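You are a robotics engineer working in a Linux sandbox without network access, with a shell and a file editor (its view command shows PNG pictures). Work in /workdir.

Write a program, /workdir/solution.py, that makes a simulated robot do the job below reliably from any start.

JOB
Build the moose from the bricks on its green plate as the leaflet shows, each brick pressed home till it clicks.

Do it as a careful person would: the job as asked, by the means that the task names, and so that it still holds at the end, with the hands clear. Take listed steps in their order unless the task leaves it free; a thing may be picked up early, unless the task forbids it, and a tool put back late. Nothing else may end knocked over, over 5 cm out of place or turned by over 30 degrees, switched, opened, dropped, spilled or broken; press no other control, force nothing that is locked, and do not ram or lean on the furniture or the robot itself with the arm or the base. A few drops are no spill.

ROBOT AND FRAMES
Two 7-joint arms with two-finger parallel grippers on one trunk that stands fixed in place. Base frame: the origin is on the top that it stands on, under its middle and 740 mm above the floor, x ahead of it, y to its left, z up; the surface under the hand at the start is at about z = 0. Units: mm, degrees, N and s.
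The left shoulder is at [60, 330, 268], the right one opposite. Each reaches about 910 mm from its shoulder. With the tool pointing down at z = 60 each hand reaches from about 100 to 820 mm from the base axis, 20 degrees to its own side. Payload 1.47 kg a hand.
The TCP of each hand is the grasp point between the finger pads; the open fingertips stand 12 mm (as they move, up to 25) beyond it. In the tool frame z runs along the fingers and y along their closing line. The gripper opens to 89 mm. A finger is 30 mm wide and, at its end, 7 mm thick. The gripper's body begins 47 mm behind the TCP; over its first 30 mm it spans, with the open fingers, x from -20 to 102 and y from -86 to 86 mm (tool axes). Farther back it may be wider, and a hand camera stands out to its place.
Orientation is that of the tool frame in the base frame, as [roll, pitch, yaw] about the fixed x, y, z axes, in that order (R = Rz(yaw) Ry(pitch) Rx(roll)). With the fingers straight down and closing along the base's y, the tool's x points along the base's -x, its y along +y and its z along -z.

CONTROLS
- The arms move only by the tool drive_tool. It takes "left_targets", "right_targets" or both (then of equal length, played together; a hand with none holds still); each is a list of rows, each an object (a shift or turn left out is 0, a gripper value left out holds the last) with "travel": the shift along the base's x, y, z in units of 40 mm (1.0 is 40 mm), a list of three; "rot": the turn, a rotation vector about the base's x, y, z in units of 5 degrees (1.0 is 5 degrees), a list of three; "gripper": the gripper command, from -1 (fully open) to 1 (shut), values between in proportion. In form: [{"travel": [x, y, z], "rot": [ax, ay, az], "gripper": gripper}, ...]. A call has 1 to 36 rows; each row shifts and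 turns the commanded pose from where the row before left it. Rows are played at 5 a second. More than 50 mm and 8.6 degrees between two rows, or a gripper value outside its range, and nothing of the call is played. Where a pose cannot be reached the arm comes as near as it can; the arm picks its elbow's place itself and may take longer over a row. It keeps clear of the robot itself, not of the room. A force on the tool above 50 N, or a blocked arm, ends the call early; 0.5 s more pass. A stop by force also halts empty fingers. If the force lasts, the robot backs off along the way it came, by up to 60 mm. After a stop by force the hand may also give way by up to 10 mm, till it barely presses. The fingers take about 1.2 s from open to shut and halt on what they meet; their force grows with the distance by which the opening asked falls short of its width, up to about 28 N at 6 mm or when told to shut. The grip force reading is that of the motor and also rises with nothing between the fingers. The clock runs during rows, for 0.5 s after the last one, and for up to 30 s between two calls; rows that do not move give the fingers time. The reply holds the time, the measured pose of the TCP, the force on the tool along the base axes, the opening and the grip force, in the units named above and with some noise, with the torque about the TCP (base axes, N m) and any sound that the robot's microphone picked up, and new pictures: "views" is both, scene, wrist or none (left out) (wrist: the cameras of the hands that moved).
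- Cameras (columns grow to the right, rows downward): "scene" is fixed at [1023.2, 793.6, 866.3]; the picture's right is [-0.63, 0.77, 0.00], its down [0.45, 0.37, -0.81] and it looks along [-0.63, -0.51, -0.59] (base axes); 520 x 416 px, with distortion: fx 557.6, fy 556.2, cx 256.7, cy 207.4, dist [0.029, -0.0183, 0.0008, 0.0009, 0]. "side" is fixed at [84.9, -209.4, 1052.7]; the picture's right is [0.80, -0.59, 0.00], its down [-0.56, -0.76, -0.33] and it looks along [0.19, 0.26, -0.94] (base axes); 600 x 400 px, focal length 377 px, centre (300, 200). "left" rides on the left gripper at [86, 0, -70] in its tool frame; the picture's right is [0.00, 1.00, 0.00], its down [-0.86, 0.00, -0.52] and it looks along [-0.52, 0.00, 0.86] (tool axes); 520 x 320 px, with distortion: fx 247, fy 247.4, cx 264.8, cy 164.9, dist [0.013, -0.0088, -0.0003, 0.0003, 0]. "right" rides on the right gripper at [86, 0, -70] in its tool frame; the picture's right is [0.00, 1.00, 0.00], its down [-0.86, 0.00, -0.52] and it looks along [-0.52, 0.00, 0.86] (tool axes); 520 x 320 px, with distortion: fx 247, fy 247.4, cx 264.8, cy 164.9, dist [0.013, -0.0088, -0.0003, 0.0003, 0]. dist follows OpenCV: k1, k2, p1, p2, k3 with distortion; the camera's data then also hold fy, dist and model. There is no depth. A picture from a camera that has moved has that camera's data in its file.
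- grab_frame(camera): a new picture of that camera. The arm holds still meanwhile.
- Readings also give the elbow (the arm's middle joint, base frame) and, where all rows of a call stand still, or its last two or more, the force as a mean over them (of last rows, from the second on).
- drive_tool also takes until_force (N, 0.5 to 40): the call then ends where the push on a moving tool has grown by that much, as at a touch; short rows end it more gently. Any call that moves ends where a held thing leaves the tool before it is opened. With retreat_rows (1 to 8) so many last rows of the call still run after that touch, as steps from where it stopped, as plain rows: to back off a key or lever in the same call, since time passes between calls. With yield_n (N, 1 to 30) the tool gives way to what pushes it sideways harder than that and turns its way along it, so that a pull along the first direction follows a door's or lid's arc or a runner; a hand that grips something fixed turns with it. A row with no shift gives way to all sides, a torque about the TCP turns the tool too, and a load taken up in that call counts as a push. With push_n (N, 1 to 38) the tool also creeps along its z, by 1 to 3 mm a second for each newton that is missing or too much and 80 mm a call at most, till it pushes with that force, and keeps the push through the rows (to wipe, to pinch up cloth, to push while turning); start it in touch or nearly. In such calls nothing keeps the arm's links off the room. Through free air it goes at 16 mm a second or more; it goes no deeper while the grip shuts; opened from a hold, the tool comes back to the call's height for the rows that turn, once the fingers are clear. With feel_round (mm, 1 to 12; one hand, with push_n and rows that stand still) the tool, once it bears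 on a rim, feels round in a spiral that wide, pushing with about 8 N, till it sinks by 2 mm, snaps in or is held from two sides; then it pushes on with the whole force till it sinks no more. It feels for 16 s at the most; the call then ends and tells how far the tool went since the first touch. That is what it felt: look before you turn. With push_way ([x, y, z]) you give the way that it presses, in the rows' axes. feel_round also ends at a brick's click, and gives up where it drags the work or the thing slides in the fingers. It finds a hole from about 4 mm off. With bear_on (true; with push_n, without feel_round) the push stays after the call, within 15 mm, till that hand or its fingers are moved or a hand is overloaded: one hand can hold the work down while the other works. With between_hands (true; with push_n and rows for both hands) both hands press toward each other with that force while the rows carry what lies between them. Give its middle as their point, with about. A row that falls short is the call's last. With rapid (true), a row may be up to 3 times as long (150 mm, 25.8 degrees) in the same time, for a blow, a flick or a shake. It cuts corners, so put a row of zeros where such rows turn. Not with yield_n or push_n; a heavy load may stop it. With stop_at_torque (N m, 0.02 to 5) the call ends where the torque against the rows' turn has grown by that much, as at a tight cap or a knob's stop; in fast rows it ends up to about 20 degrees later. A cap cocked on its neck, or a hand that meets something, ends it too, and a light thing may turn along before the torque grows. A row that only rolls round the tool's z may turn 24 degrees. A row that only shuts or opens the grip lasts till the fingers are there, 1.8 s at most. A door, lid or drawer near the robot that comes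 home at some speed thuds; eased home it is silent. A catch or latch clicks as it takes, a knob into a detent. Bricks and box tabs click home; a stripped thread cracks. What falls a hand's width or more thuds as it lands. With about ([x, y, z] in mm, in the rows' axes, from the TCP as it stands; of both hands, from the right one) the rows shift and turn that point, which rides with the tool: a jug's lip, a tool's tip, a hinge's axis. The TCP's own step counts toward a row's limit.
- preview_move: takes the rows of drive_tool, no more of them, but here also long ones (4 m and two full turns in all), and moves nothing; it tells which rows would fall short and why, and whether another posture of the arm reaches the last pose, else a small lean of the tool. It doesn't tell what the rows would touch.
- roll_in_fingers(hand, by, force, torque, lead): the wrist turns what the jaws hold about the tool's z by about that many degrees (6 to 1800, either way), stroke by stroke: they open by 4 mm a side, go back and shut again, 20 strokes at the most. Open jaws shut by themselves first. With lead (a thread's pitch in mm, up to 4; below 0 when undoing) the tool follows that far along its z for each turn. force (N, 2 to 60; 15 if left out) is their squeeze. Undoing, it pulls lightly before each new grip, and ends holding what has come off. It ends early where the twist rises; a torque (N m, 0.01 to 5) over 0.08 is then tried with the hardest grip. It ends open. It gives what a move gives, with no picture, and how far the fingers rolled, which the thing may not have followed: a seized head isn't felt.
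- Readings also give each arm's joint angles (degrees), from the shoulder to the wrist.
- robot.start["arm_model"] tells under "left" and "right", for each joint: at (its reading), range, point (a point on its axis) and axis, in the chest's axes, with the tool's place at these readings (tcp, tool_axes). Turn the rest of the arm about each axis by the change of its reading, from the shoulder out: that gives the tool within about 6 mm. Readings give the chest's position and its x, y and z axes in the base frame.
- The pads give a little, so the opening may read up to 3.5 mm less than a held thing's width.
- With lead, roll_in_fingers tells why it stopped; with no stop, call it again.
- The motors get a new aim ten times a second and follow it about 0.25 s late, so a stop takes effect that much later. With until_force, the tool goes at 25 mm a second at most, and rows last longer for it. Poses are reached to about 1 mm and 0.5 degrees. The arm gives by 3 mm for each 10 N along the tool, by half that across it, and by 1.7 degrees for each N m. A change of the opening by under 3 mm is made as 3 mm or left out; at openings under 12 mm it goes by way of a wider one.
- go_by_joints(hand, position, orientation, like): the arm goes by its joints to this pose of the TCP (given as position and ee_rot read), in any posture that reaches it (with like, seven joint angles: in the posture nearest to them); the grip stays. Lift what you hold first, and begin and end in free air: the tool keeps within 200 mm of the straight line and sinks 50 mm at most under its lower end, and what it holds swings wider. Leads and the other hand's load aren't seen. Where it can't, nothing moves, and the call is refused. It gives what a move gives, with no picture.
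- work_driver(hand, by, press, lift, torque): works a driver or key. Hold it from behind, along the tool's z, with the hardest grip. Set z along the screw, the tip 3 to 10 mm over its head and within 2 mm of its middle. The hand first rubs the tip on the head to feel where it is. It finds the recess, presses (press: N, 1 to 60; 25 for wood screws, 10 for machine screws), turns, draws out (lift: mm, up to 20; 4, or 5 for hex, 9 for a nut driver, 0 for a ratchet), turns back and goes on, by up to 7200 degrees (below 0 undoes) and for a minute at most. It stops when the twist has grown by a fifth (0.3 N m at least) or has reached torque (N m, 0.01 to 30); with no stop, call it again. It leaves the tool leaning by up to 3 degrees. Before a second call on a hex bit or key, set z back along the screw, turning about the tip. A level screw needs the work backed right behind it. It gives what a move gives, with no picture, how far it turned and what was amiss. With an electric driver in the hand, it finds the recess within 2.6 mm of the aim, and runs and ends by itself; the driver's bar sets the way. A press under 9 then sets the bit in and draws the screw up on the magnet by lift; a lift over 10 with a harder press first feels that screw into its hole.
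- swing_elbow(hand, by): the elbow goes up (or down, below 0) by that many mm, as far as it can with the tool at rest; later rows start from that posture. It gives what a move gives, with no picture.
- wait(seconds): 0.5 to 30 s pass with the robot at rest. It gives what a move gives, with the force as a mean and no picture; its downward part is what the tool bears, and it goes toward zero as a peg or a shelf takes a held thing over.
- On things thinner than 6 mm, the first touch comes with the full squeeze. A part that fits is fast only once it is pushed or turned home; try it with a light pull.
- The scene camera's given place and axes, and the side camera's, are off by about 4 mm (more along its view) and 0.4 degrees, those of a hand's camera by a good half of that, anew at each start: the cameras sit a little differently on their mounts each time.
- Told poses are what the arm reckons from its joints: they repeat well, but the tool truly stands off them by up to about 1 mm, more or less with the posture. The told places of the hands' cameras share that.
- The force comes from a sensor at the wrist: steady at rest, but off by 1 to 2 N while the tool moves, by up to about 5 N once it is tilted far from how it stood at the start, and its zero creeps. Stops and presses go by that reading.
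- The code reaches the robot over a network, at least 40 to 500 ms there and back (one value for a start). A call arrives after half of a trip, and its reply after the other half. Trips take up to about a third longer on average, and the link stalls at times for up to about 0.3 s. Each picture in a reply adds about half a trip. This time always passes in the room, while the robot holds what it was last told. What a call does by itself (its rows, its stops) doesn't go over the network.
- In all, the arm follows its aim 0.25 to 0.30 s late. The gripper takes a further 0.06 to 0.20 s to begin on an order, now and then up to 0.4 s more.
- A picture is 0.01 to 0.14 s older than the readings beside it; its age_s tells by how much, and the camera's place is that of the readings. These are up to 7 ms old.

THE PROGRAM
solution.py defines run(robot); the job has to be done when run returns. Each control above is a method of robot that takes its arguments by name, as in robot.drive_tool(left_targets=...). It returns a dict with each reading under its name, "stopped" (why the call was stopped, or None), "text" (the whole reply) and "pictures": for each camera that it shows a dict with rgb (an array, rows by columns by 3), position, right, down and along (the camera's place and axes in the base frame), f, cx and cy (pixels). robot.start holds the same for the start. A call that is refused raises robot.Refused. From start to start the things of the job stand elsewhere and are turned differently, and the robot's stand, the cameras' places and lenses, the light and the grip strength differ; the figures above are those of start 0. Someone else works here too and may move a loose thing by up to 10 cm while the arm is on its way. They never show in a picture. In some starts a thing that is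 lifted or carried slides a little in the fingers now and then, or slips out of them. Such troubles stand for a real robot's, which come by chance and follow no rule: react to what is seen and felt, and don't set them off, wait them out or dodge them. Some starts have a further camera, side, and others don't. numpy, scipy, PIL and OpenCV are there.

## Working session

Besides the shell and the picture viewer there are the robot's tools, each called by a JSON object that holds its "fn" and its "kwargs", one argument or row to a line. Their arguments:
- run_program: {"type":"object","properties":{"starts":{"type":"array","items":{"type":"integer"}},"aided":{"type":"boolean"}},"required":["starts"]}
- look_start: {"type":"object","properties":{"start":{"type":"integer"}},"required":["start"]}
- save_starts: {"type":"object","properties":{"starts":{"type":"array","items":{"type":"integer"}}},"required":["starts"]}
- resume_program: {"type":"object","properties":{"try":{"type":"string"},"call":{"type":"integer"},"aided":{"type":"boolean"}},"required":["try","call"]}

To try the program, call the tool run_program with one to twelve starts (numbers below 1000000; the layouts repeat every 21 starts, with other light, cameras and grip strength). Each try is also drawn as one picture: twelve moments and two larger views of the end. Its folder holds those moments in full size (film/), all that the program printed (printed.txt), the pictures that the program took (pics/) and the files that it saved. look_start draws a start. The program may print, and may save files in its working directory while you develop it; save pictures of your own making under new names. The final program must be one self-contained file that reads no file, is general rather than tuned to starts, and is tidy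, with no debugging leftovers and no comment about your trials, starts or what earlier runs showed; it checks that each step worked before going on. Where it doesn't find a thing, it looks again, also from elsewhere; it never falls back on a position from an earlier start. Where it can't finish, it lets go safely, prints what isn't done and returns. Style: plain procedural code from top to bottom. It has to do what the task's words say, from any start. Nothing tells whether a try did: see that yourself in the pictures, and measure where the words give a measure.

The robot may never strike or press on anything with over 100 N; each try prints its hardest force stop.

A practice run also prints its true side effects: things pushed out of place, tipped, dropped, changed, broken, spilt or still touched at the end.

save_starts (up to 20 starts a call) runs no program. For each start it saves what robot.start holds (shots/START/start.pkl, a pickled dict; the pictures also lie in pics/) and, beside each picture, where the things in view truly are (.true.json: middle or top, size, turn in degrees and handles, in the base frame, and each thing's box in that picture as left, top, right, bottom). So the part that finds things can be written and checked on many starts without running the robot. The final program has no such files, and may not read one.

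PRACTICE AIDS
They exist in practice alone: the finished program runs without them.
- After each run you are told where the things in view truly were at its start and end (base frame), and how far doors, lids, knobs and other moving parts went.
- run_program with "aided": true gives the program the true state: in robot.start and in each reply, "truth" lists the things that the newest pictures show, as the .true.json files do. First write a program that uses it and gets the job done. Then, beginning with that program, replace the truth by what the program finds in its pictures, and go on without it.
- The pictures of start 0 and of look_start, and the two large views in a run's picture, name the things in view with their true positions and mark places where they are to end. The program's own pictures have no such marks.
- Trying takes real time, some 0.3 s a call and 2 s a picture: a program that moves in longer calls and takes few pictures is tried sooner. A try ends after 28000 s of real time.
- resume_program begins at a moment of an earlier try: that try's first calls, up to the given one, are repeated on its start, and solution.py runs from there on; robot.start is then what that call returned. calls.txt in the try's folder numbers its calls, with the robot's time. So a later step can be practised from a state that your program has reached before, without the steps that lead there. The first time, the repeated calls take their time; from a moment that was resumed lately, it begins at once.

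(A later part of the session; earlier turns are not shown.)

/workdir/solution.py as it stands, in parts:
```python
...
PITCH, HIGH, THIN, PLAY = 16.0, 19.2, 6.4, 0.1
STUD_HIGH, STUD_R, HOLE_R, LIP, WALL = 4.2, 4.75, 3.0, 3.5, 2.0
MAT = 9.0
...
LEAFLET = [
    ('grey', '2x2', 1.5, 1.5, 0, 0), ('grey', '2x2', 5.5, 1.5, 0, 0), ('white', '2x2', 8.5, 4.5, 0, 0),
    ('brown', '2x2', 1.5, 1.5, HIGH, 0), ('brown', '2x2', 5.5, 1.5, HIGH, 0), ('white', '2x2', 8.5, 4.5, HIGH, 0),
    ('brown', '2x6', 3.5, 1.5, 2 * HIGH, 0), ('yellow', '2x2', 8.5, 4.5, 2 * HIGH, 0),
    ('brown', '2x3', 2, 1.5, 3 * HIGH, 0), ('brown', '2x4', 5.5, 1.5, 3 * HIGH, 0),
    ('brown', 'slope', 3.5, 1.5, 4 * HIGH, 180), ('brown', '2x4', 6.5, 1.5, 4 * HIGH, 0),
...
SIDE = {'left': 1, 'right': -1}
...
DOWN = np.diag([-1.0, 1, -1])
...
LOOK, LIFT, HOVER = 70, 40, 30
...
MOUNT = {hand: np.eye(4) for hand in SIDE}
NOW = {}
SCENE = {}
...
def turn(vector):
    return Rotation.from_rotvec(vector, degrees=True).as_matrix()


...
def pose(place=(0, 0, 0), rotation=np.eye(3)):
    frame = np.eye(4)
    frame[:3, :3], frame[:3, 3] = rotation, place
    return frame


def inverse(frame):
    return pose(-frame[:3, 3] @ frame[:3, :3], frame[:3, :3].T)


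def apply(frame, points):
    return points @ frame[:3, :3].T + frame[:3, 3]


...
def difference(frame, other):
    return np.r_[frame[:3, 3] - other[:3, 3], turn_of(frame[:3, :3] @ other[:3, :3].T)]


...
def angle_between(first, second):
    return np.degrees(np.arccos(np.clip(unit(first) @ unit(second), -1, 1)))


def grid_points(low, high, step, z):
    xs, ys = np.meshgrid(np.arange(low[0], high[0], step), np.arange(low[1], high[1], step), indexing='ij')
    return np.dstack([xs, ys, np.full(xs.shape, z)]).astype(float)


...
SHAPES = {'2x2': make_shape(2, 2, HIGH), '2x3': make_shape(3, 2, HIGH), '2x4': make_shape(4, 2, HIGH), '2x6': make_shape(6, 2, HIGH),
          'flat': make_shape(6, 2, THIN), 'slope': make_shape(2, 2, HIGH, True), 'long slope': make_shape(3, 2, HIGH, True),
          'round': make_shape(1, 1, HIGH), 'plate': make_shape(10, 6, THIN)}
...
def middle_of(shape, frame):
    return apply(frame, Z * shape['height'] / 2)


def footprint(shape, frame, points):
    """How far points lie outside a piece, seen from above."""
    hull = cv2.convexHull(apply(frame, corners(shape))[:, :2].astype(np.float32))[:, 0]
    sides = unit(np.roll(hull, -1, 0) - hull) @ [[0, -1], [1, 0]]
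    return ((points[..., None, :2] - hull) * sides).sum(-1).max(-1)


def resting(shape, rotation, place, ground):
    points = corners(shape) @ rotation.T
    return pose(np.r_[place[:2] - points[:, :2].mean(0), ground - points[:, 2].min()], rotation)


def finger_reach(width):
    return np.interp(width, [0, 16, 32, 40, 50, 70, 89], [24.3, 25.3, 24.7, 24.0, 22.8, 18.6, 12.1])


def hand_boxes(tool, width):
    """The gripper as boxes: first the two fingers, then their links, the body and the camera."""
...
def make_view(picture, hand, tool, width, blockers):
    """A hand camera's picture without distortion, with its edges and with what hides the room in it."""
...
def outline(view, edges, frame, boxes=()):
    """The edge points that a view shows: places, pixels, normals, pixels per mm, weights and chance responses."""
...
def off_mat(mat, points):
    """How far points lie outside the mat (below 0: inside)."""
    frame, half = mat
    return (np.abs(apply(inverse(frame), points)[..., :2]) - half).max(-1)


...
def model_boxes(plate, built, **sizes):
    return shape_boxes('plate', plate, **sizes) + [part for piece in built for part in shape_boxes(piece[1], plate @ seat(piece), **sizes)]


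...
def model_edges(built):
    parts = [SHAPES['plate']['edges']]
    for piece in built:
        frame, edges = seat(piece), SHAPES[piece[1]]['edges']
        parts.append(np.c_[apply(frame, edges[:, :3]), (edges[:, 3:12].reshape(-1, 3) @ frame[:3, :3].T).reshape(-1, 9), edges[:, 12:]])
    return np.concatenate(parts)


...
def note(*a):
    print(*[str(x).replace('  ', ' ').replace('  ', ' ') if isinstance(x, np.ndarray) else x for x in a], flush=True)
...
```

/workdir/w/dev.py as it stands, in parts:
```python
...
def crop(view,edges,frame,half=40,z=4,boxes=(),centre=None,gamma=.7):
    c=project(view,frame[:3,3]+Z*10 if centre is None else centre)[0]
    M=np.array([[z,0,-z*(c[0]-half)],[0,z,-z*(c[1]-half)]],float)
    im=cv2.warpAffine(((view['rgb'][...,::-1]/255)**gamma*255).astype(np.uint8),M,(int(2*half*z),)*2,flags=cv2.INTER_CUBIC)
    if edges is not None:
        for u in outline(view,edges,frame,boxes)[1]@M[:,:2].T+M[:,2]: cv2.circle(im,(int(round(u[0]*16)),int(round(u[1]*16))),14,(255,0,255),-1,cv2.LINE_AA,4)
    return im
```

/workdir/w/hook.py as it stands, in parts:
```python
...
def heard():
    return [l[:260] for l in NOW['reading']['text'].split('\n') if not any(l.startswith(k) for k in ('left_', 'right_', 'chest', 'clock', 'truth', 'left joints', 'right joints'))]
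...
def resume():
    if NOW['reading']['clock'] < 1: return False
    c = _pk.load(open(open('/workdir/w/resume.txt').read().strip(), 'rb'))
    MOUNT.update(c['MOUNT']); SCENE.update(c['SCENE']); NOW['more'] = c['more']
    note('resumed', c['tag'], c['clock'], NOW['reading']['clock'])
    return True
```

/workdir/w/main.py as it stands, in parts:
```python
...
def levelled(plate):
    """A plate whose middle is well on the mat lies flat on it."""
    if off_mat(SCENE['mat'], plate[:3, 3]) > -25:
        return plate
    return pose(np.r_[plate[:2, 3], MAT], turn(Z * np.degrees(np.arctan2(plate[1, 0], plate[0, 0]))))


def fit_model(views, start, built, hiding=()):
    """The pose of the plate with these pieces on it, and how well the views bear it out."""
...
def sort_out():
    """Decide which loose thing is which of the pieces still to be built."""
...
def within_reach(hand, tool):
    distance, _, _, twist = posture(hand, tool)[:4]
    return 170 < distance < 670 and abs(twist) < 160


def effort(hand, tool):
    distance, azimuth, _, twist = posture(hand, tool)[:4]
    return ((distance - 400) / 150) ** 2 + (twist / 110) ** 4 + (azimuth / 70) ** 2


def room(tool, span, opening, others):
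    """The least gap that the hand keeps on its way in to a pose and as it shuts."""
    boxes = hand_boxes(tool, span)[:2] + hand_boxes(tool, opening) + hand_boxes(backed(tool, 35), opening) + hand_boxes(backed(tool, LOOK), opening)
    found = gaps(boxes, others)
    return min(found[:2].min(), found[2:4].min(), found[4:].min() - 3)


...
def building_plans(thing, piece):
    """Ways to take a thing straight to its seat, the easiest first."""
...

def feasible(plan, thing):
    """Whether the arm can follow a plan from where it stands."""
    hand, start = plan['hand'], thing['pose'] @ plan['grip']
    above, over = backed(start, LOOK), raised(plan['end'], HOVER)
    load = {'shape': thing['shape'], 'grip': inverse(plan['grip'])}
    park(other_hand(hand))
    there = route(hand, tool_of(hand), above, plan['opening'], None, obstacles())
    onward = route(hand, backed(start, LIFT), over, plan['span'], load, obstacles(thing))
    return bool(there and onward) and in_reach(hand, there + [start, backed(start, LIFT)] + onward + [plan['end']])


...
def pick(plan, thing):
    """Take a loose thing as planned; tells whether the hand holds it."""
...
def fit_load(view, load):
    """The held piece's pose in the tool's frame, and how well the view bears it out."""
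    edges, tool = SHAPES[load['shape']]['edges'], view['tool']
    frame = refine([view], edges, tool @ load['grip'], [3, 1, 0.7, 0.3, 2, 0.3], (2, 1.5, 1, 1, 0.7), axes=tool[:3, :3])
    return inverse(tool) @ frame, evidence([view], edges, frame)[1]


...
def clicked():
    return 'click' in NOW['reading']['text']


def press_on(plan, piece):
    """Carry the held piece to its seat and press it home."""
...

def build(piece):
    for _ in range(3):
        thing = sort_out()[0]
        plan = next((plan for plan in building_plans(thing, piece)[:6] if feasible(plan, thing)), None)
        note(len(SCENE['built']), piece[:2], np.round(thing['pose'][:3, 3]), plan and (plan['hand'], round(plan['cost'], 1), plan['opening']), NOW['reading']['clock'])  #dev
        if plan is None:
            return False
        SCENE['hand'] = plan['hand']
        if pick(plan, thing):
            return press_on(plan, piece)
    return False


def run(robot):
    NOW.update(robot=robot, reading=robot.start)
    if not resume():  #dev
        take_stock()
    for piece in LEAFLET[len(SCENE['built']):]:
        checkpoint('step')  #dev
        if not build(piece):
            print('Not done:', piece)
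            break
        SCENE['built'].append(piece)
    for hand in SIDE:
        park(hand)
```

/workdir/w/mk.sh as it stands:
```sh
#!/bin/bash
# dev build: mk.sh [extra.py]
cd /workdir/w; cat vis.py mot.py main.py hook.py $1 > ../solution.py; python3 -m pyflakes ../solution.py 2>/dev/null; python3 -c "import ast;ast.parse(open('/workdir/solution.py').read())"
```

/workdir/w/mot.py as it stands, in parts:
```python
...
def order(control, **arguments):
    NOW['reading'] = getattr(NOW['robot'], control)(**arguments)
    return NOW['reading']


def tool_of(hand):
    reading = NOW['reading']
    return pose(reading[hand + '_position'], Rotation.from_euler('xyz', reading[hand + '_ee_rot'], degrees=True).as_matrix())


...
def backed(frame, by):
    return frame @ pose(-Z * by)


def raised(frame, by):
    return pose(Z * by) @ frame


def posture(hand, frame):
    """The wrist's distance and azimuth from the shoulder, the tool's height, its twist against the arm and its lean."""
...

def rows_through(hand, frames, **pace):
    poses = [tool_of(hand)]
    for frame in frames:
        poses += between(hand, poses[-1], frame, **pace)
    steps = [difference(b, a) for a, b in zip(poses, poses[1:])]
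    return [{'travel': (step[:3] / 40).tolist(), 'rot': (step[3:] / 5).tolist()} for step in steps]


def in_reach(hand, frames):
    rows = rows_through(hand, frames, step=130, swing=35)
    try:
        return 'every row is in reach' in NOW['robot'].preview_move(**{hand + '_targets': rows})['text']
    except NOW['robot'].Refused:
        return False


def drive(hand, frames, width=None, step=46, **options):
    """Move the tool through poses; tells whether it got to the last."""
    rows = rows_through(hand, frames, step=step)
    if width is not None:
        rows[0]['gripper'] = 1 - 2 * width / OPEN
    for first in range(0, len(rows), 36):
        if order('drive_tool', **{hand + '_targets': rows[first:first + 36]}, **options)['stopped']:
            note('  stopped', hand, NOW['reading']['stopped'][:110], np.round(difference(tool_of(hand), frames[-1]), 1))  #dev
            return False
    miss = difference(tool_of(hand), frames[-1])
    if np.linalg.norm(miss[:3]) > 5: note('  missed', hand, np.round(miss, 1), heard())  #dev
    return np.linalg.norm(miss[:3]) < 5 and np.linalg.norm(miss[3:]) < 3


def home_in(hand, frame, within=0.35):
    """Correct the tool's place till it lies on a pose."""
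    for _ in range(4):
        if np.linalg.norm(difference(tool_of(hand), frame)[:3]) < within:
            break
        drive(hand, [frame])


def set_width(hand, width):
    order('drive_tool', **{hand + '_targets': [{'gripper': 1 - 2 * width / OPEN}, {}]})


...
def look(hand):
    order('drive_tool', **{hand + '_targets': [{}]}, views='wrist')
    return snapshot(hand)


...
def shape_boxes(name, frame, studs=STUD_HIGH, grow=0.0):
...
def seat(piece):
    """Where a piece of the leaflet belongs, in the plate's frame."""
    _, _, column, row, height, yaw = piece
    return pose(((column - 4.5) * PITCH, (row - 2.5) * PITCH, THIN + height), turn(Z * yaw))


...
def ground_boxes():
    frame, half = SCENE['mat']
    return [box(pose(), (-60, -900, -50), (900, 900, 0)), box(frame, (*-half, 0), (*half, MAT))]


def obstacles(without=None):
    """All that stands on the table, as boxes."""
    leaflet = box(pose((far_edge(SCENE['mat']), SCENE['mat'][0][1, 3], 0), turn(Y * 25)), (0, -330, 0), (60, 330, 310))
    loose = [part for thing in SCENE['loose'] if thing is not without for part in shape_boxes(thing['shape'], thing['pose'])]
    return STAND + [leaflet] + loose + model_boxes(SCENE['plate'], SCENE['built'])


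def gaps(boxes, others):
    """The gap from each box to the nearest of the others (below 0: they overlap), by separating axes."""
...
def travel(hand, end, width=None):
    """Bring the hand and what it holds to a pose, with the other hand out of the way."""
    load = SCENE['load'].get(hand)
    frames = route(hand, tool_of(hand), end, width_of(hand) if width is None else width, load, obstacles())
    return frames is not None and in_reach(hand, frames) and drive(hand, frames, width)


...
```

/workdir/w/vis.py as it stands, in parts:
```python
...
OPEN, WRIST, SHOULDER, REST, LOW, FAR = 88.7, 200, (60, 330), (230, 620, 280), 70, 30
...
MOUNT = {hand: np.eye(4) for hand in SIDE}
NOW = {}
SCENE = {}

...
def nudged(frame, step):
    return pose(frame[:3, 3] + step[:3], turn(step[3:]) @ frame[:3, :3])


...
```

```bash
cd /workdir/w; python3 - <<'E'
s=open('main.py').read()
new='''def turns_to_go(name, rotation):
    """How many quarter turns in the fingers set a piece upright."""
    axis = np.abs(rotation[2]).argmax()
    if axis == 2:
        return 0 if rotation[2, 2] > 0 else 2
    return 1 if axis == 0 or name in ('2x2', '2x3', '2x4', 'round') else 2


def covered(name, grip, span):
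    """How much of a piece's side a pad covers, in square mm."""
    shape = SHAPES[name]
    steps = np.linspace(-0.9, 0.9, 10)
    spots = np.array(np.meshgrid(steps, steps, steps)).reshape(3, -1).T * shape['half'] * ([0, 0, 1] if name == 'round' else 1) + Z * shape['half'][2]
    solid = spots[:, 2] < (np.interp(spots[:, 0], [PITCH - shape['half'][0], shape['half'][0]], [HIGH, LIP]) if shape['sloped'] else np.inf)
    x, _, z = apply(inverse(grip), spots).T
    return (solid & (np.abs(x) < 15) & (np.abs(z - finger_reach(span) + 15) < 15)).mean() * 8 * shape['half'].prod() / span


def resting_grips(name, frame):
    """Every way to take a resting piece: the tool's pose in the piece's frame, the span and the tool's pitch."""
    half, up = SHAPES[name]['half'], np.abs(frame[2, :3]).argmax()
    downward = -np.sign(frame[2, up]) * np.eye(3)[up]
    if name == 'round':
        lines = turn(np.outer(range(0, 360, 30), Z)) @ Y if up == 2 else [np.cross(Z, downward), np.cross(downward, Z)]
    else:
        lines = [sign * np.eye(3)[k] for k in range(3) for sign in (1, -1) if k != up and half[k] < 35 and (k > 0 or not SHAPES[name]['sloped'])]
    for line in lines:
        studs = STUD_HIGH * abs(line[2])
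        span = 2 * (half[0] if name == 'round' else np.abs(line) @ half) + studs
        level = pose(Z * (half[2] + studs / 2), np.c_[np.cross(line, downward), line, downward])
        length = np.abs(level[:3, 0]) @ half
        for pitch in range(-60, 61, 15):
            for slide in (0, -6, 6) + (12 - length, length - 12) * int(length > 20):
                depth = min(half[up] - 2.5 - 15 * abs(np.sin(np.radians(pitch))), 6)
                grip = backed(level @ pose((slide, 0, depth), turn(Y * pitch)), finger_reach(span))
                if covered(name, grip, span) > 70:
                    yield grip, span, pitch


def free_spots(thing):
    """Places on the mat with room around them, the handiest first."""
    cells = grid_points((150, -400), (520, 400), 15, MAT).reshape(-1, 3)
    radius = SHAPES[thing['shape']]['radius']
    free = np.minimum(footprint(SHAPES['plate'], SCENE['plate'], cells) - 50, -off_mat(SCENE['mat'], cells))
    for other in SCENE['loose']:
        if other is not thing:
            free = np.minimum(free, footprint(SHAPES[other['shape']], other['pose'], cells))
    cost = np.linalg.norm(cells - thing['pose'][:3, 3], axis=1) / 3 + np.linalg.norm(cells - SCENE['plate'][:3, 3], axis=1) / 2
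    cost += np.abs(cells[:, 0] - 350) / 2 + 8 * (radius + 45 - free).clip(0)
    spots = []
    for cell in cells[cost.argsort()]:
        if all(np.linalg.norm(cell - spot) > 70 for spot in spots) and len(spots) < 6:
            spots.append(cell)
    return spots


def setting_down(hand, name, grip, span, pitch, spots, others):
    """The tool's pose that sets a held piece down on one of the spots, nearest to upright, and how far it then drops."""
    rotations = [turn(Y * lean) for lean in (pitch - 90, pitch, pitch + 90) if abs(lean) <= 60]
    tilt = min(rotations, key=lambda rotation: turns_to_go(name, DOWN @ rotation @ grip[:3, :3].T))
    for spot in spots:
        ends = [resting(SHAPES[name], turn(Z * yaw) @ DOWN @ tilt @ grip[:3, :3].T, spot, MAT) @ grip for yaw in range(0, 360, 30)]
        for end in sorted(ends, key=lambda end: effort(hand, end))[:5]:
            drop = max(0, 1 - gaps(hand_boxes(end, span), ground_boxes()).min())
            if within_reach(hand, end) and room(raised(end, drop), span, span + 10, others) > 5:
                return raised(end, drop), drop
    return None, np.inf


def moving_plans(thing):
    """Ways to take a thing to a free spot on the mat, upright or a turn nearer to it, the easiest first."""
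    name, frame = thing['shape'], thing['pose']
    others, spots, starts = obstacles(thing), free_spots(thing), []
    for grip, span, pitch in resting_grips(name, frame):
        start = frame @ grip
        hands = [hand for hand in SIDE if within_reach(hand, start)]
        if hands and gaps(hand_boxes(start, span), ground_boxes()).min() > 1:
            start_room, opening = max((min(room(start, span, span + more, others), 5), span + more) for more in (8, 14))
            cost = (angle_between(start[:3, 2], -Z) / 30) ** 2 - start_room - min(covered(name, grip, span), 300) / 100
            cost += np.linalg.norm(apply(grip, Z * finger_reach(span))[:2]) / 30
            starts += [(cost + effort(hand, start), hand, grip, span, pitch, opening) for hand in hands if start_room > 0.5]
    for _, hand, grip, span, pitch, opening in sorted(starts, key=lambda item: item[0]):
        turns = min(turns_to_go(name, DOWN @ turn(Y * lean) @ grip[:3, :3].T) for lean in (pitch - 90, pitch, pitch + 90) if abs(lean) <= 60)
        if turns < max(turns_to_go(name, frame[:3, :3]), 1):
            end, drop = setting_down(hand, name, grip, span, pitch, spots, others)
            if drop < 8:
                yield {'hand': hand, 'grip': grip, 'span': span, 'opening': opening, 'end': end}


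def first_feasible(plans, thing, most):
    """The first plan that the arm can follow; of plans that are nearly alike only one is tried."""
    tried = []
    for plan in plans:
        if not any(plan['hand'] == other['hand'] and np.linalg.norm(difference(plan['grip'], other['grip'])[3:]) < 10 for other in tried):
            if feasible(plan, thing):
                return plan
            tried.append(plan)
            if len(tried) == most:
                break
    return None


def feasible('''
s=s.replace("def feasible(",new,1)
new='''def put_down(plan):
    """Set the held piece down on its free spot."""
    hand = plan['hand']
    load = SCENE['load'][hand]
    if not travel(hand, raised(plan['end'], HOVER)):
        return False
    drive(hand, [raised(plan['end'], 8)], step=20)
    drive(hand, [raised(plan['end'], -3)], step=2, until_force=2)
    frame = tool_of(hand) @ load['grip']
    set_width(hand, load['span'] + 10)
    del SCENE['load'][hand]
    drive(hand, [backed(tool_of(hand), LIFT)], step=20)
    load['pose'] = resting(SHAPES[load['shape']], (plan['end'] @ inverse(plan['grip']))[:3, :3], middle_of(SHAPES[load['shape']], frame), MAT)
    load['options'] = {load['shape']: dict(load['options'][load['shape']], pose=load['pose'], score=load['score'])}
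    SCENE['loose'].append(load)
    return True


def build(piece):
    for _ in range(4):
        thing = sort_out()[0]
        plan = first_feasible(building_plans(thing, piece), thing, 5)
        note(len(SCENE['built']), piece[:2], np.round(thing['pose'][:3, 3]), plan and (plan['hand'], '%.1f' % plan['cost'], int(plan['opening'])), NOW['reading']['clock'], int(_tm.time() - _T0))  #dev
        if plan:
            SCENE['hand'] = plan['hand']
            if pick(plan, thing):
                return press_on(plan, piece)
            continue
        plan = first_feasible(moving_plans(thing), thing, 25)
        if plan is None:
            return False
        note('  move', plan['hand'], np.round(posture(plan['hand'], thing['pose'] @ plan['grip'])), np.round(plan['end'][:3, 3]))  #dev
        if pick(plan, thing):
            put_down(plan)
    return False


def run('''
s=s[:s.index("def build(piece)")]+new+s[s.index("def run(")+8:]
s=s.replace("""    return bool(there and onward) and in_reach(hand, there + [start, backed(start, LIFT)] + onward + [plan['end']])""",
"""    good = bool(there and onward) and in_reach(hand, there + [start, backed(start, LIFT)] + onward + [plan['end']])
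    if not good: note('   no', hand, np.round(posture(hand, start)), bool(there), bool(onward), NOW.get('preview', '')[-170:])  #dev
    return good""")
open('main.py','w').write(s)
s=open('mot.py').read()
s=s.replace("""        return 'every row is in reach' in NOW['robot'].preview_move(**{hand + '_targets': rows})['text']
    except NOW['robot'].Refused:
""","""        text = NOW['robot'].preview_move(**{hand + '_targets': rows})['text']
        NOW['preview'] = text  #dev
        return 'every row is in reach' in text
    except NOW['robot'].Refused:
        note('   refused', len(rows), __import__('sys').exc_info()[1])  #dev
""")
open('mot.py','w').write(s)
E
./mk.sh; cd ..; cat > w/t5.py <<'E'
import sys; sys.path.insert(0,'/workdir')
import numpy as np, pickle, time
from solution import *
for s in range(21):
  d=pickle.load(open(f'/workdir/w/det{s}.pkl','rb'))
  SCENE.update(mat=d['mat'],plate=d['plate'],loose=d['things'],built=[],load={})
  SCENE['loose']=[t for t in sort_out() if t]; L=[]
  for k,piece in enumerate(LEAFLET):
    th=sort_out()[0]; P=building_plans(th,piece)
    if not P:
        t0=time.time(); p=next(moving_plans(th),None)
        L.append(f"{k}:{piece[1]}{np.round(th['pose'][:2,3]).astype(int).tolist()}"+(' NONE' if p is None else f" {p['hand'][0]} r{posture(p['hand'],th['pose']@p['grip'])[0]:.0f} l{angle_between((th['pose']@p['grip'])[:3,2],-Z):.0f}")+(' %.0fs'%(time.time()-t0) if time.time()-t0>2 else ''))
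    SCENE['loose']=[t for t in SCENE['loose'] if t is not th]; SCENE['built'].append(piece)
  print(s,'; '.join(L))
E
python3 w/t5.py
```

```text
0 1:2x2[185, -285] r r215 l25
1 1:2x2[90, -234] r r201 l30; 4:2x2[164, -401] r r171 l16; 8:2x3[140, 198] r r530 l6; 9:2x4[-14, -212] l r562 l15; 15:slope[97, -30] l r394 l15; 18:round[138, 47] NONE
2 18:round[221, 97] r r457 l0
3 12:2x2[188, 202] l r243 l18; 17:round[127, 452] l r192 l15
4 7:2x2[225, 347] l r221 l15; 11:2x4[135, -204] l r431 l30; 15:slope[230, -330] r r207 l13; 17:round[245, 468] l r324 l30
5 0:2x2[190, -357] r r209 l23; 6:2x6[14, 221] r r526 l0
6 3:2x2[153, -309] r r202 l30
7 6:2x6[181, 396] l r197 l40; 9:2x4[148, -252] l r596 l0
8 12:2x2[41, 243] l r192 l30
9 1:2x2[31, -222] l r505 l30; 8:2x3[253, 8] l r376 l0; 12:2x2[213, -402] r r218 l14
10 0:2x2[205, 406] l r220 l15; 12:2x2[-12, 235] r r484 l30
11 0:2x2[61, 223] l r207 l30; 6:2x6[85, 33] r r458 l15; 11:2x4[217, -382] r r219 l15; 18:round[152, 423] l r188 l15
12 1:2x2[189, -271] r r210 l19; 12:2x2[191, 394] l r171 l14
13 
14 4:2x2[77, -42] l r426 l15; 8:2x3[102, 47] r r416 l15; 11:2x4[191, -227] r r239 l19; 12:2x2[197, 424] l r218 l19
15 4:2x2[69, -68] l r425 l15; 12:2x2[58, 82] r r453 l15; 14:flat[215, -357] r r188 l1; 16:slope[319, -174] r r264 l15
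16 12:2x2[92, -246] r r201 l30; 14:flat[22, -454] NONE; 18:round[69, 30] r r433 l30
17 6:2x6[85, 450] l r174 l30; 12:2x2[189, 387] l r209 l32; 16:slope[259, 133] l r262 l15
18 16:slope[127, -239] r r175 l15; 17:round[75, -29] l r429 l30
19 
20 15:slope[84, 31] NONE
```

{"fn": "run_program", "kwargs": {
  "starts": [13],
  "aided": true
}}

```text
start 13: the program ran to its end; ended at 196 s after 74 calls; force stops 0; side effects: none; picture: runs/011_start13/film.png
truly, at the start (base frame, mm): green base plate middle [348.0, -73.0, 14.0], turned 91.0 degrees; grey two-by-two brick middle [106.0, 53.0, 12.0], turned -55.0 degrees; grey two-by-two brick middle [254.0, -345.0, 21.0], turned -18.0 degrees; white two-by-two brick middle [375.0, -225.0, 21.0], turned 6.0 degrees; brown two-by-two brick middle [406.0, 56.0, 21.0], turned 108.0 degrees; brown two-by-two brick middle [280.0, -417.0, 21.0], turned 159.0 degrees; white two-by-two brick middle [448.0, 175.0, 21.0], turned 98.0 degrees; brown two-by-six brick middle [26.0, 209.0, 12.0], turned 6.0 degrees; yellow two-by-two brick middle [217.0, -136.0, 21.0], turned 90.0 degrees; brown two-by-three brick middle [349.0, 317.0, 21.0], turned -52.0 degrees; brown two-by-four brick middle [76.0, -152.0, 12.0], turned 24.0 degrees; brown two-by-two sloped brick middle [417.0, 324.0, 21.0], turned 57.0 degrees; brown two-by-four brick middle [456.0, -334.0, 21.0], turned 177.0 degrees; brown two-by-two brick middle [157.0, 144.0, 12.0], turned 163.0 degrees; black two-by-three sloped brick middle [423.0, -412.0, 21.0], turned 103.0 degrees; beige two-by-six building plate middle [193.0, -73.0, 13.0], turned 156.0 degrees
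truly, at the end (base frame, mm): green base plate middle [349.0, -76.0, 14.0], turned 91.0 degrees; grey two-by-two brick middle [367.0, -123.0, 31.0], turned -89.0 degrees; grey two-by-two brick middle [254.0, -345.0, 21.0], turned -18.0 degrees; white two-by-two brick middle [375.0, -225.0, 21.0], turned 6.0 degrees; brown two-by-two brick middle [406.0, 56.0, 21.0], turned 108.0 degrees; brown two-by-two brick middle [280.0, -417.0, 21.0], turned 159.0 degrees; white two-by-two brick middle [448.0, 175.0, 21.0], turned 98.0 degrees; brown two-by-six brick middle [26.0, 209.0, 12.0], turned 6.0 degrees; yellow two-by-two brick middle [217.0, -136.0, 21.0], turned 90.0 degrees; brown two-by-three brick middle [349.0, 317.0, 21.0], turned -52.0 degrees; brown two-by-four brick middle [76.0, -152.0, 12.0], turned 24.0 degrees; brown two-by-two sloped brick middle [417.0, 324.0, 21.0], turned 57.0 degrees; brown two-by-four brick middle [456.0, -334.0, 21.0], turned 177.0 degrees; brown two-by-two brick middle [157.0, 144.0, 12.0], turned 163.0 degrees; black two-by-three sloped brick middle [423.0, -412.0, 21.0], turned 103.0 degrees; beige two-by-six building plate middle [193.0, -73.0, 13.0], turned 156.0 degrees
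0 ('grey', '2x2') [105. 53. 1.] ('right', '-1.2', 45) 113.1 251
  refit [ 0.8 -0.2 -1. -0. -0.1 0.1] mean 0.38 v36 err [0.1, -0.4, -0.4] -0.2
  shut 31.6 27.2 [0.1, -0.1, 0.3]
  load [-0.2 0. 0. 0.1 0.9 -0.1] 0.50 plate [ 0. -0.3 -0.2 -0.4 -0.2 0.1] 0.51 v37 err [0.0, -0.5, 0.1] 0.5
  press [ 0.9 -2. 4.1 0.1 -0.8 -0.9] [2.1, 1.0, 7.4] ['the right tool went since the first touch: [0.6, -3.0, 0.0]']
  missed right [-3.4 -1.4 -3.9 -0.2 0.6 0.5] []
  after [ 0.2 -2.7 0.1 -0.1 -0.1 -0.4] 0.40 v38 err [-0.8, -0.1, 0.1] 0.1
Not done: ('grey', '2x2', 1.5, 1.5, 0, 0)
```

```bash
cd /workdir; tail -22 runs/011_start13/calls.txt | cut -c1-220; ls runs/011_start13/cp; cat > w/sv.py <<'E'
# show stored views with overlays: sv.py run_dir n1 n2 ...
import sys,pickle; sys.path.insert(0,'/workdir')
from solution import *
def loadv(run,n):
    d=pickle.load(open(f'/workdir/runs/{run}/v/{n:03d}.pkl','rb')); MOUNT.update(d['MOUNT']); SCENE.update(d['SCENE'])
    return make_view(d['pic'],d['hand'],d['tool'],d['width'],d['blockers']),d
def draw(view,items=(),z=2,gamma=.6,crop=None):
    im=cv2.resize(((view['rgb'][...,::-1]/255)**gamma*255).astype(np.uint8),None,fx=z,fy=z,interpolation=cv2.INTER_CUBIC)
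    for edges,frame,boxes,col in items:
        for u in (outline(view,edges,frame,boxes)[1]+.5)*z-.5: cv2.circle(im,(int(round(u[0]*16)),int(round(u[1]*16))),12,col,-1,cv2.LINE_AA,4)
    return im if crop is None else im[crop[1]*z:crop[3]*z,crop[0]*z:crop[2]*z]
def grid(ims,n):
    ims=ims+[ims[0]*0]*(-len(ims)%n)
    cv2.imwrite('/workdir/w/a.png',np.vstack([np.hstack(ims[i:i+n]) for i in range(0,len(ims),n)]))
if __name__=='__main__':
    ims=[]
    for n in sys.argv[2:]:
        v,d=loadv(sys.argv[1],int(n.rstrip('o')))
        items=[]
        if n.endswith('o'):
            items=[(model_edges(SCENE['built']),SCENE['plate'],model_boxes(SCENE['plate'],SCENE['built'],studs=0,grow=-.5),(255,0,255))]
            items+=[(SHAPES[t['shape']]['edges'],t['pose'],(),(0,255,255)) for t in SCENE['loose']]
            items+=[(SHAPES[l['shape']]['edges'],v['tool']@l['grip'],(),(255,255,0)) for h,l in SCENE['load'].items() if h==v['hand']]
        ims.append(draw(v,items,z=2,crop=(90,20,430,320)))
    grid(ims,2)
E
python3 w/sv.py 011_start13 37 38
```

```text
53 143.6 s preview_move
54 149.8 s drive_tool
55 151.0 s drive_tool
56 152.5 s drive_tool
57 154.3 s drive_tool
58 156.6 s drive_tool
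59 157.8 s drive_tool
60 158.1 s preview_move
61 161.1 s drive_tool
62 162.2 s drive_tool
63 163.8 s drive_tool
64 164.9 s drive_tool
65 165.9 s drive_tool
66 166.9 s drive_tool
67 168.0 s drive_tool
68 185.6 s drive_tool
69 187.7 s drive_tool
70 189.1 s drive_tool
71 190.1 s drive_tool
72 190.6 s preview_move
73 195.0 s drive_tool
74 196.1 s go_by_joints
00113.1_step0.pkl
00168.0_press0.pkl
```

View /workdir/w/a.png

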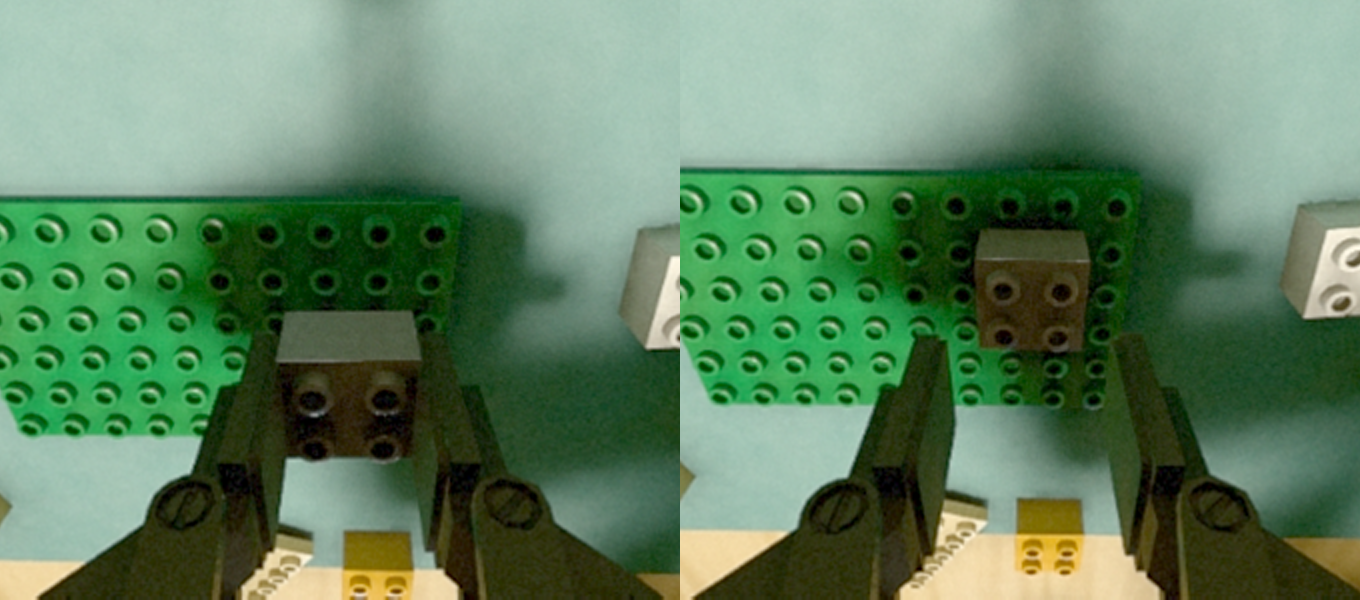

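```bash
cd /workdir/w; echo /workdir/runs/011_start13/cp/00168.0_press0.pkl > resume.txt; cat > exp.py <<'E'
def run(robot):
    NOW.update(robot=robot, reading=robot.start); resume()
    plan,piece=NOW['more']['plan'],NOW['more']['piece']; hand=plan['hand']; load=SCENE['load'][hand]
    def at(h,dx=0,dy=0): return SCENE['plate']@pose((dx,dy,h))@seat(piece)@inverse(load['grip'])
    def show(t): r=NOW['reading']; note(t,np.round(difference(tool_of(hand),at(0)),1),r[hand+'_contact_force'],r[hand+'_torque'],heard(),r['clock'])
    show('start')
    drive(hand,[at(5)]); show('5')
    for k in range(16):
        order('drive_tool',**{hand+'_targets':[{'travel':[0,0,-0.7/40]},{},{}]}); show(k)
        if clicked(): break
    order('wait',seconds=1); show('w')
    drive(hand,[at(0)]); show('at0')
    set_width(hand,39); show('open')
E
./mk.sh exp.py
```

```text
(no output)
```

{"fn": "resume_program", "kwargs": {
  "try": "011_start13",
  "call": 67
}}

```text
start 13: the program ran to its end; ended at 197 s after 20 calls; force stops 0; side effects: none; picture: runs/012_start13/film.png
truly, at the start (base frame, mm): green base plate middle [348.0, -73.0, 14.0], turned 91.0 degrees; grey two-by-two brick middle [106.0, 53.0, 12.0], turned -55.0 degrees; grey two-by-two brick middle [254.0, -345.0, 21.0], turned -18.0 degrees; white two-by-two brick middle [375.0, -225.0, 21.0], turned 6.0 degrees; brown two-by-two brick middle [406.0, 56.0, 21.0], turned 108.0 degrees; brown two-by-two brick middle [280.0, -417.0, 21.0], turned 159.0 degrees; white two-by-two brick middle [448.0, 175.0, 21.0], turned 98.0 degrees; brown two-by-six brick middle [26.0, 209.0, 12.0], turned 6.0 degrees; yellow two-by-two brick middle [217.0, -136.0, 21.0], turned 90.0 degrees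; brown two-by-three brick middle [349.0, 317.0, 21.0], turned -52.0 degrees; brown two-by-four brick middle [76.0, -152.0, 12.0], turned 24.0 degrees; brown two-by-two sloped brick middle [417.0, 324.0, 21.0], turned 57.0 degrees; brown two-by-four brick middle [456.0, -334.0, 21.0], turned 177.0 degrees; brown two-by-two brick middle [157.0, 144.0, 12.0], turned 163.0 degrees; black two-by-three sloped brick middle [423.0, -412.0, 21.0], turned 103.0 degrees; beige two-by-six building plate middle [193.0, -73.0, 13.0], turned 156.0 degrees
truly, at the end (base frame, mm): green base plate middle [348.0, -73.0, 14.0], turned 91.0 degrees; grey two-by-two brick middle [366.0, -121.0, 27.0], turned -89.0 degrees; grey two-by-two brick middle [254.0, -345.0, 21.0], turned -18.0 degrees; white two-by-two brick middle [375.0, -225.0, 21.0], turned 6.0 degrees; brown two-by-two brick middle [406.0, 56.0, 21.0], turned 108.0 degrees; brown two-by-two brick middle [280.0, -417.0, 21.0], turned 159.0 degrees; white two-by-two brick middle [448.0, 175.0, 21.0], turned 98.0 degrees; brown two-by-six brick middle [26.0, 209.0, 12.0], turned 6.0 degrees; yellow two-by-two brick middle [217.0, -136.0, 21.0], turned 90.0 degrees; brown two-by-three brick middle [349.0, 317.0, 21.0], turned -52.0 degrees; brown two-by-four brick middle [76.0, -152.0, 12.0], turned 24.0 degrees; brown two-by-two sloped brick middle [417.0, 324.0, 21.0], turned 57.0 degrees; brown two-by-four brick middle [456.0, -334.0, 21.0], turned 177.0 degrees; brown two-by-two brick middle [157.0, 144.0, 12.0], turned 163.0 degrees; black two-by-three sloped brick middle [423.0, -412.0, 21.0], turned 103.0 degrees; beige two-by-six building plate middle [193.0, -73.0, 13.0], turned 156.0 degrees
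resumed press 168.0 168.0
start [ 0.6 1. 8. 0.1 -0.3 0. ] [0.0, -0.1, 0.1] [0.01, 0.0, 0.0] [] 168.0
5 [-0.5 -0.2 6. -0.3 0.3 0. ] [0.3, 0.1, 0.3] [-0.01, 0.04, 0.0] [] 169.0
0 [-0.8 -0.3 4.6 -0.3 0.3 0. ] [0.1, 0.0, 0.2] [-0.01, 0.02, 0.01] [] 170.4
1 [-0.5 -0.1 4.4 -0.2 0.2 0. ] [0.1, 0.0, 2.7] [0.01, -0.01, 0.01] [] 171.9
2 [-0.5 -0.1 4.4 -0.2 0.2 0. ] [0.5, 0.2, 2.7] [0.03, -0.03, 0.01] [] 173.3
3 [-0.5 -0.1 4.4 -0.3 0.2 0. ] [-1.8, -1.3, 7.0] [0.05, -0.01, 0.01] [] 174.7
4 [-0.4 -0.1 4.4 -0.3 0.2 0. ] [-1.7, -1.2, 7.1] [0.04, -0.01, 0.01] [] 176.2
5 [ 0. -0.3 4.2 -0.2 0.2 0. ] [-2.4, -1.6, 9.6] [0.03, -0.02, 0.01] [] 177.6
6 [-0.2 -0.3 2.5 -0.3 0.4 0.1] [-1.9, 0.2, 7.3] [0.04, 0.07, -0.02] [] 179.0
7 [-0.2 -0.3 2.5 -0.3 0.4 0.1] [-1.9, 0.3, 7.4] [0.04, 0.07, -0.02] [] 180.4
8 [-0.1 0.1 1.3 -0.4 0.4 0. ] [-1.7, -1.6, 7.7] [0.02, 0.08, -0.04] [] 181.9
9 [-0.2 -0.1 0.7 -0.2 0.4 0.1] [-1.8, 0.0, 8.3] [0.04, 0.11, -0.02] [] 183.3
10 [ 0. 0.1 0.3 -0.3 0.3 0. ] [-2.3, -1.8, 9.4] [-0.02, 0.03, 0.0] [] 184.7
11 [ 0. 0.1 0.3 -0.2 0.2 0. ] [-0.7, -0.8, 9.2] [0.05, 0.02, 0.0] [] 186.2
12 [ 0.2 0.1 0.2 -0.2 0.2 0.1] [-3.8, -1.6, 13.3] [0.11, 0.01, -0.01] [] 187.6
13 [ 0.2 0.1 0.2 -0.2 0.1 0.1] [-2.1, -1.7, 12.4] [0.09, 0.03, 0.02] [] 189.0
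14 [ 0.2 0.1 0.2 -0.2 0.1 0.1] [-3.5, -2.4, 15.8] [0.09, 0.02, 0.01] [] 190.5
15 [ 0.3 0.2 0.2 -0.1 0.1 0.1] [-4.7, -3.2, 18.9] [0.11, 0.0, 0.01] [] 191.9
w [ 0.5 0.1 0.1 -0.1 0. 0.1] [-4.4, -3.1, 18.6] [0.12, 0.01, 0.01] [] 193.7
at0 [ 0.5 0.3 0. -0.1 -0.3 -0.2] [-4.2, -2.9, 18.6] [-0.11, -0.05, 0.03] ['heard: click'] 194.7
open [ 0.9 -0.1 0. -0.1 -0.3 -0.3] [0.3, -0.1, 0.4] [0.0, 0.04, 0.0] [] 196.6
```

```bash
cd /workdir/w; cat > exp.py <<'E'
def run(robot):
    NOW.update(robot=robot, reading=robot.start); resume()
    hand='right'
    def mv(d,n=1,still=0):
        order('drive_tool',**{hand+'_targets':[{'travel':(np.array(d)/40/n).tolist()}]*n+[{}]*still}); cmd[:]+=d
        return np.round(tool_of(hand)[:3,3]-cmd,1).tolist()
    cmd=tool_of(hand)[:3,3].copy()
    note('up',mv([0,0,20]),mv([0,0,0]),mv([0,0,0]))
    note('x.3',[mv([.3,0,0]) for _ in range(8)])
    note('y.3',[mv([0,.3,0]) for _ in range(8)])
    note('z3',[mv([0,0,-3]) for _ in range(4)],[mv([0,0,3]) for _ in range(4)])
    note('z3s',[mv([0,0,-3],still=2) for _ in range(4)],[mv([0,0,3],still=2) for _ in range(4)])
    note('z10',[mv([0,0,10*s]) for s in (1,1,-1,-1)],[mv([0,0,10*s],still=2) for s in (1,1,-1,-1)])
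    note('y3',[mv([0,3*s,0],still=2) for s in (1,1,-1,-1)],'x3',[mv([3*s,0,0],still=2) for s in (1,1,-1,-1)])
    note('slow',[mv([0,0,10*s],n=10) for s in (1,1,-1,-1)])
E
./mk.sh exp.py
```

```text
(no output)
```

{"fn": "resume_program", "kwargs": {
  "try": "011_start13",
  "call": 67
}}

```text
start 13: the program ran to its end; ended at 240 s after 55 calls; force stops 0; side effects: moose is still touched; picture: runs/013_start13/film.png
truly, at the start (base frame, mm): green base plate middle [348.0, -73.0, 14.0], turned 91.0 degrees; grey two-by-two brick middle [106.0, 53.0, 12.0], turned -55.0 degrees; grey two-by-two brick middle [254.0, -345.0, 21.0], turned -18.0 degrees; white two-by-two brick middle [375.0, -225.0, 21.0], turned 6.0 degrees; brown two-by-two brick middle [406.0, 56.0, 21.0], turned 108.0 degrees; brown two-by-two brick middle [280.0, -417.0, 21.0], turned 159.0 degrees; white two-by-two brick middle [448.0, 175.0, 21.0], turned 98.0 degrees; brown two-by-six brick middle [26.0, 209.0, 12.0], turned 6.0 degrees; yellow two-by-two brick middle [217.0, -136.0, 21.0], turned 90.0 degrees; brown two-by-three brick middle [349.0, 317.0, 21.0], turned -52.0 degrees; brown two-by-four brick middle [76.0, -152.0, 12.0], turned 24.0 degrees; brown two-by-two sloped brick middle [417.0, 324.0, 21.0], turned 57.0 degrees; brown two-by-four brick middle [456.0, -334.0, 21.0], turned 177.0 degrees; brown two-by-two brick middle [157.0, 144.0, 12.0], turned 163.0 degrees; black two-by-three sloped brick middle [423.0, -412.0, 21.0], turned 103.0 degrees; beige two-by-six building plate middle [193.0, -73.0, 13.0], turned 156.0 degrees
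truly, at the end (base frame, mm): green base plate middle [348.0, -73.0, 14.0], turned 91.0 degrees; grey two-by-two brick middle [368.0, -118.0, 55.0], turned -88.0 degrees; grey two-by-two brick middle [254.0, -345.0, 21.0], turned -18.0 degrees; white two-by-two brick middle [375.0, -225.0, 21.0], turned 6.0 degrees; brown two-by-two brick middle [406.0, 56.0, 21.0], turned 108.0 degrees; brown two-by-two brick middle [280.0, -417.0, 21.0], turned 159.0 degrees; white two-by-two brick middle [448.0, 175.0, 21.0], turned 98.0 degrees; brown two-by-six brick middle [26.0, 209.0, 12.0], turned 6.0 degrees; yellow two-by-two brick middle [217.0, -136.0, 21.0], turned 90.0 degrees; brown two-by-three brick middle [349.0, 317.0, 21.0], turned -52.0 degrees; brown two-by-four brick middle [76.0, -152.0, 12.0], turned 24.0 degrees; brown two-by-two sloped brick middle [417.0, 324.0, 21.0], turned 57.0 degrees; brown two-by-four brick middle [456.0, -334.0, 21.0], turned 177.0 degrees; brown two-by-two brick middle [157.0, 144.0, 12.0], turned 163.0 degrees; black two-by-three sloped brick middle [423.0, -412.0, 21.0], turned 103.0 degrees; beige two-by-six building plate middle [193.0, -73.0, 13.0], turned 156.0 degrees
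resumed press 168.0 168.0
up [-0.8, -1.0, 0.2] [-0.9, -0.9, 0.3] [-0.9, -0.8, 0.2]
x.3 [[-1.2, -0.8, 0.2], [-0.2, -1.1, 0.4], [-0.7, -1.1, 0.3], [-1.0, -1.1, 0.3], [-0.3, -1.4, 0.5], [-0.7, -1.3, 0.4], [-1.0, -1.3, 0.4], [-0.1, -0.2, 0.4]]
y.3 [[-0.1, -0.5, 0.5], [-0.1, -0.8, 0.5], [-0.1, -1.1, 0.5], [-1.1, -0.4, 0.0], [-1.1, -0.8, 0.0], [-1.1, -1.1, 0.0], [-1.0, -0.4, -0.1], [-1.0, -0.8, 0.0]]
z3 [[-0.6, -0.5, 0.8], [-0.7, -0.6, 0.6], [-0.8, -0.4, 0.1], [-0.7, -0.6, 0.3]] [[-0.9, -0.4, 0.2], [-0.7, -0.5, 0.6], [-1.3, -0.5, 0.3], [-0.0, -0.8, 0.4]]
z3s [[-1.0, -0.5, 0.0], [-0.8, -0.4, 0.8], [-0.7, -0.3, 0.7], [-0.6, -0.2, 0.6]] [[-0.6, -0.5, 0.6], [-0.4, -0.4, 0.4], [-0.6, -0.4, 0.6], [-0.6, -0.4, 0.6]]
z10 [[-0.1, -0.8, 0.6], [-0.1, -0.9, 0.6], [-0.5, -0.6, 0.1], [-0.5, -0.8, 0.4]] [[-0.1, -0.4, 0.7], [-0.6, -0.6, 0.2], [-0.2, -0.3, 0.3], [-0.4, -0.8, -0.2]]
y3 [[-0.8, -0.6, 0.1], [-0.8, -0.6, -0.1], [-0.2, -0.9, -0.1], [-0.6, -1.1, 0.3]] x3 [[-0.4, -0.3, 0.0], [-0.7, -0.7, 0.1], [-0.4, -0.6, -0.1], [-0.7, -1.2, -0.1]]
slow [[-0.7, -0.4, 0.6], [-0.3, -0.5, 0.3], [-0.4, -0.5, 0.6], [-0.1, -0.8, 0.0]]
```

```bash
cd /workdir/w; python3 - <<'E'
s=open('mot.py').read()
s=s.replace("""def rows_through(hand, frames, **pace):
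    poses = [tool_of(hand)]
""","""def aim_of(hand):
    \"\"\"The commanded pose. The motors follow it in coarse steps, so the readings only steady it, unless they lie far off.\"\"\"
    miss = difference(tool_of(hand), AIM[hand])
    return nudged(AIM[hand], 0.35 * miss) if np.linalg.norm(miss * [1, 1, 1, 2, 2, 2]) < 2 else tool_of(hand)


def rows_through(hand, frames, **pace):
    poses = [aim_of(hand)]
""")
s=s.replace("""        rows[0]['gripper'] = 1 - 2 * width / OPEN
""","""        rows[0]['gripper'] = 1 - 2 * width / OPEN
    AIM[hand] = frames[-1]
""")
s=s.replace("""def home_in(hand, frame, within=0.35):
    \"\"\"Correct the tool's place till it lies on a pose.\"\"\"
    for _ in range(4):
        if np.linalg.norm(difference(tool_of(hand), frame)[:3]) < within:""","""def home_in(hand, frame, within=0.35):
    \"\"\"Correct the tool's place till it lies over a pose.\"\"\"
    for _ in range(5):
        if np.linalg.norm(difference(tool_of(hand), frame)[:3] * [1, 1, 0.4]) < within:""")
open('mot.py','w').write(s)
s=open('vis.py').read()
s=s.replace("NOW = {}\n","AIM = {hand: np.eye(4) for hand in SIDE}\nNOW = {}\n")
open('vis.py','w').write(s)
E
cat > exp.py <<'E'
def run(robot):
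    NOW.update(robot=robot, reading=robot.start); resume()
    plan,piece=NOW['more']['plan'],NOW['more']['piece']; hand=plan['hand']; load=SCENE['load'][hand]
    load['grip'][:3,:3]=inverse(plan['grip'])[:3,:3]@plan['spin'][:3,:3]
    def at(h,dx=0,dy=0): return levelled(SCENE['plate'])@pose((dx,dy,h))@seat(piece)@inverse(load['grip'])
    def show(t): r=NOW['reading']; note(t,np.round(difference(tool_of(hand),at(0)),1),r[hand+'_contact_force'],r[hand+'_torque'],heard(),r['clock'])
    for d in [(2.2,0),(-2.2,0),(0,2.2),(1.6,0),(-1.6,0),(0,1.6),(0,-1.6),(1.1,0),(0,1.1),(0,0)]:
        drive(hand,[at(30)],step=10); v=look(hand)
        g,_=fit_load(v,load); p,_=fit_model([v],SCENE['plate'],[],shape_boxes('2x2',v['tool']@g,grow=.5))
        note(d,'load',np.round(difference(g,load['grip']),1),'plate',np.round(difference(p,levelled(SCENE['plate'])),1)); SCENE['plate']=p
        drive(hand,[at(7,*d)],step=10); home_in(hand,at(7,*d)); show(' above')
        order('drive_tool',**{hand+'_targets':[{}]*6},push_n=15); show(' pushed')
        if difference(tool_of(hand),at(0))[2]<2: break
    if not clicked(): order('drive_tool',**{hand+'_targets':[{}]*6},push_n=22); show(' pushed')
    set_width(hand,39); show('open')
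    drive(hand,[at(30)],step=10); show('up'); v=look(hand); p,_=fit_model([v],SCENE['plate'],[piece]); note(np.round(difference(p,levelled(SCENE['plate'])),1))
E
./mk.sh exp.py
```

```text
(no output)
```

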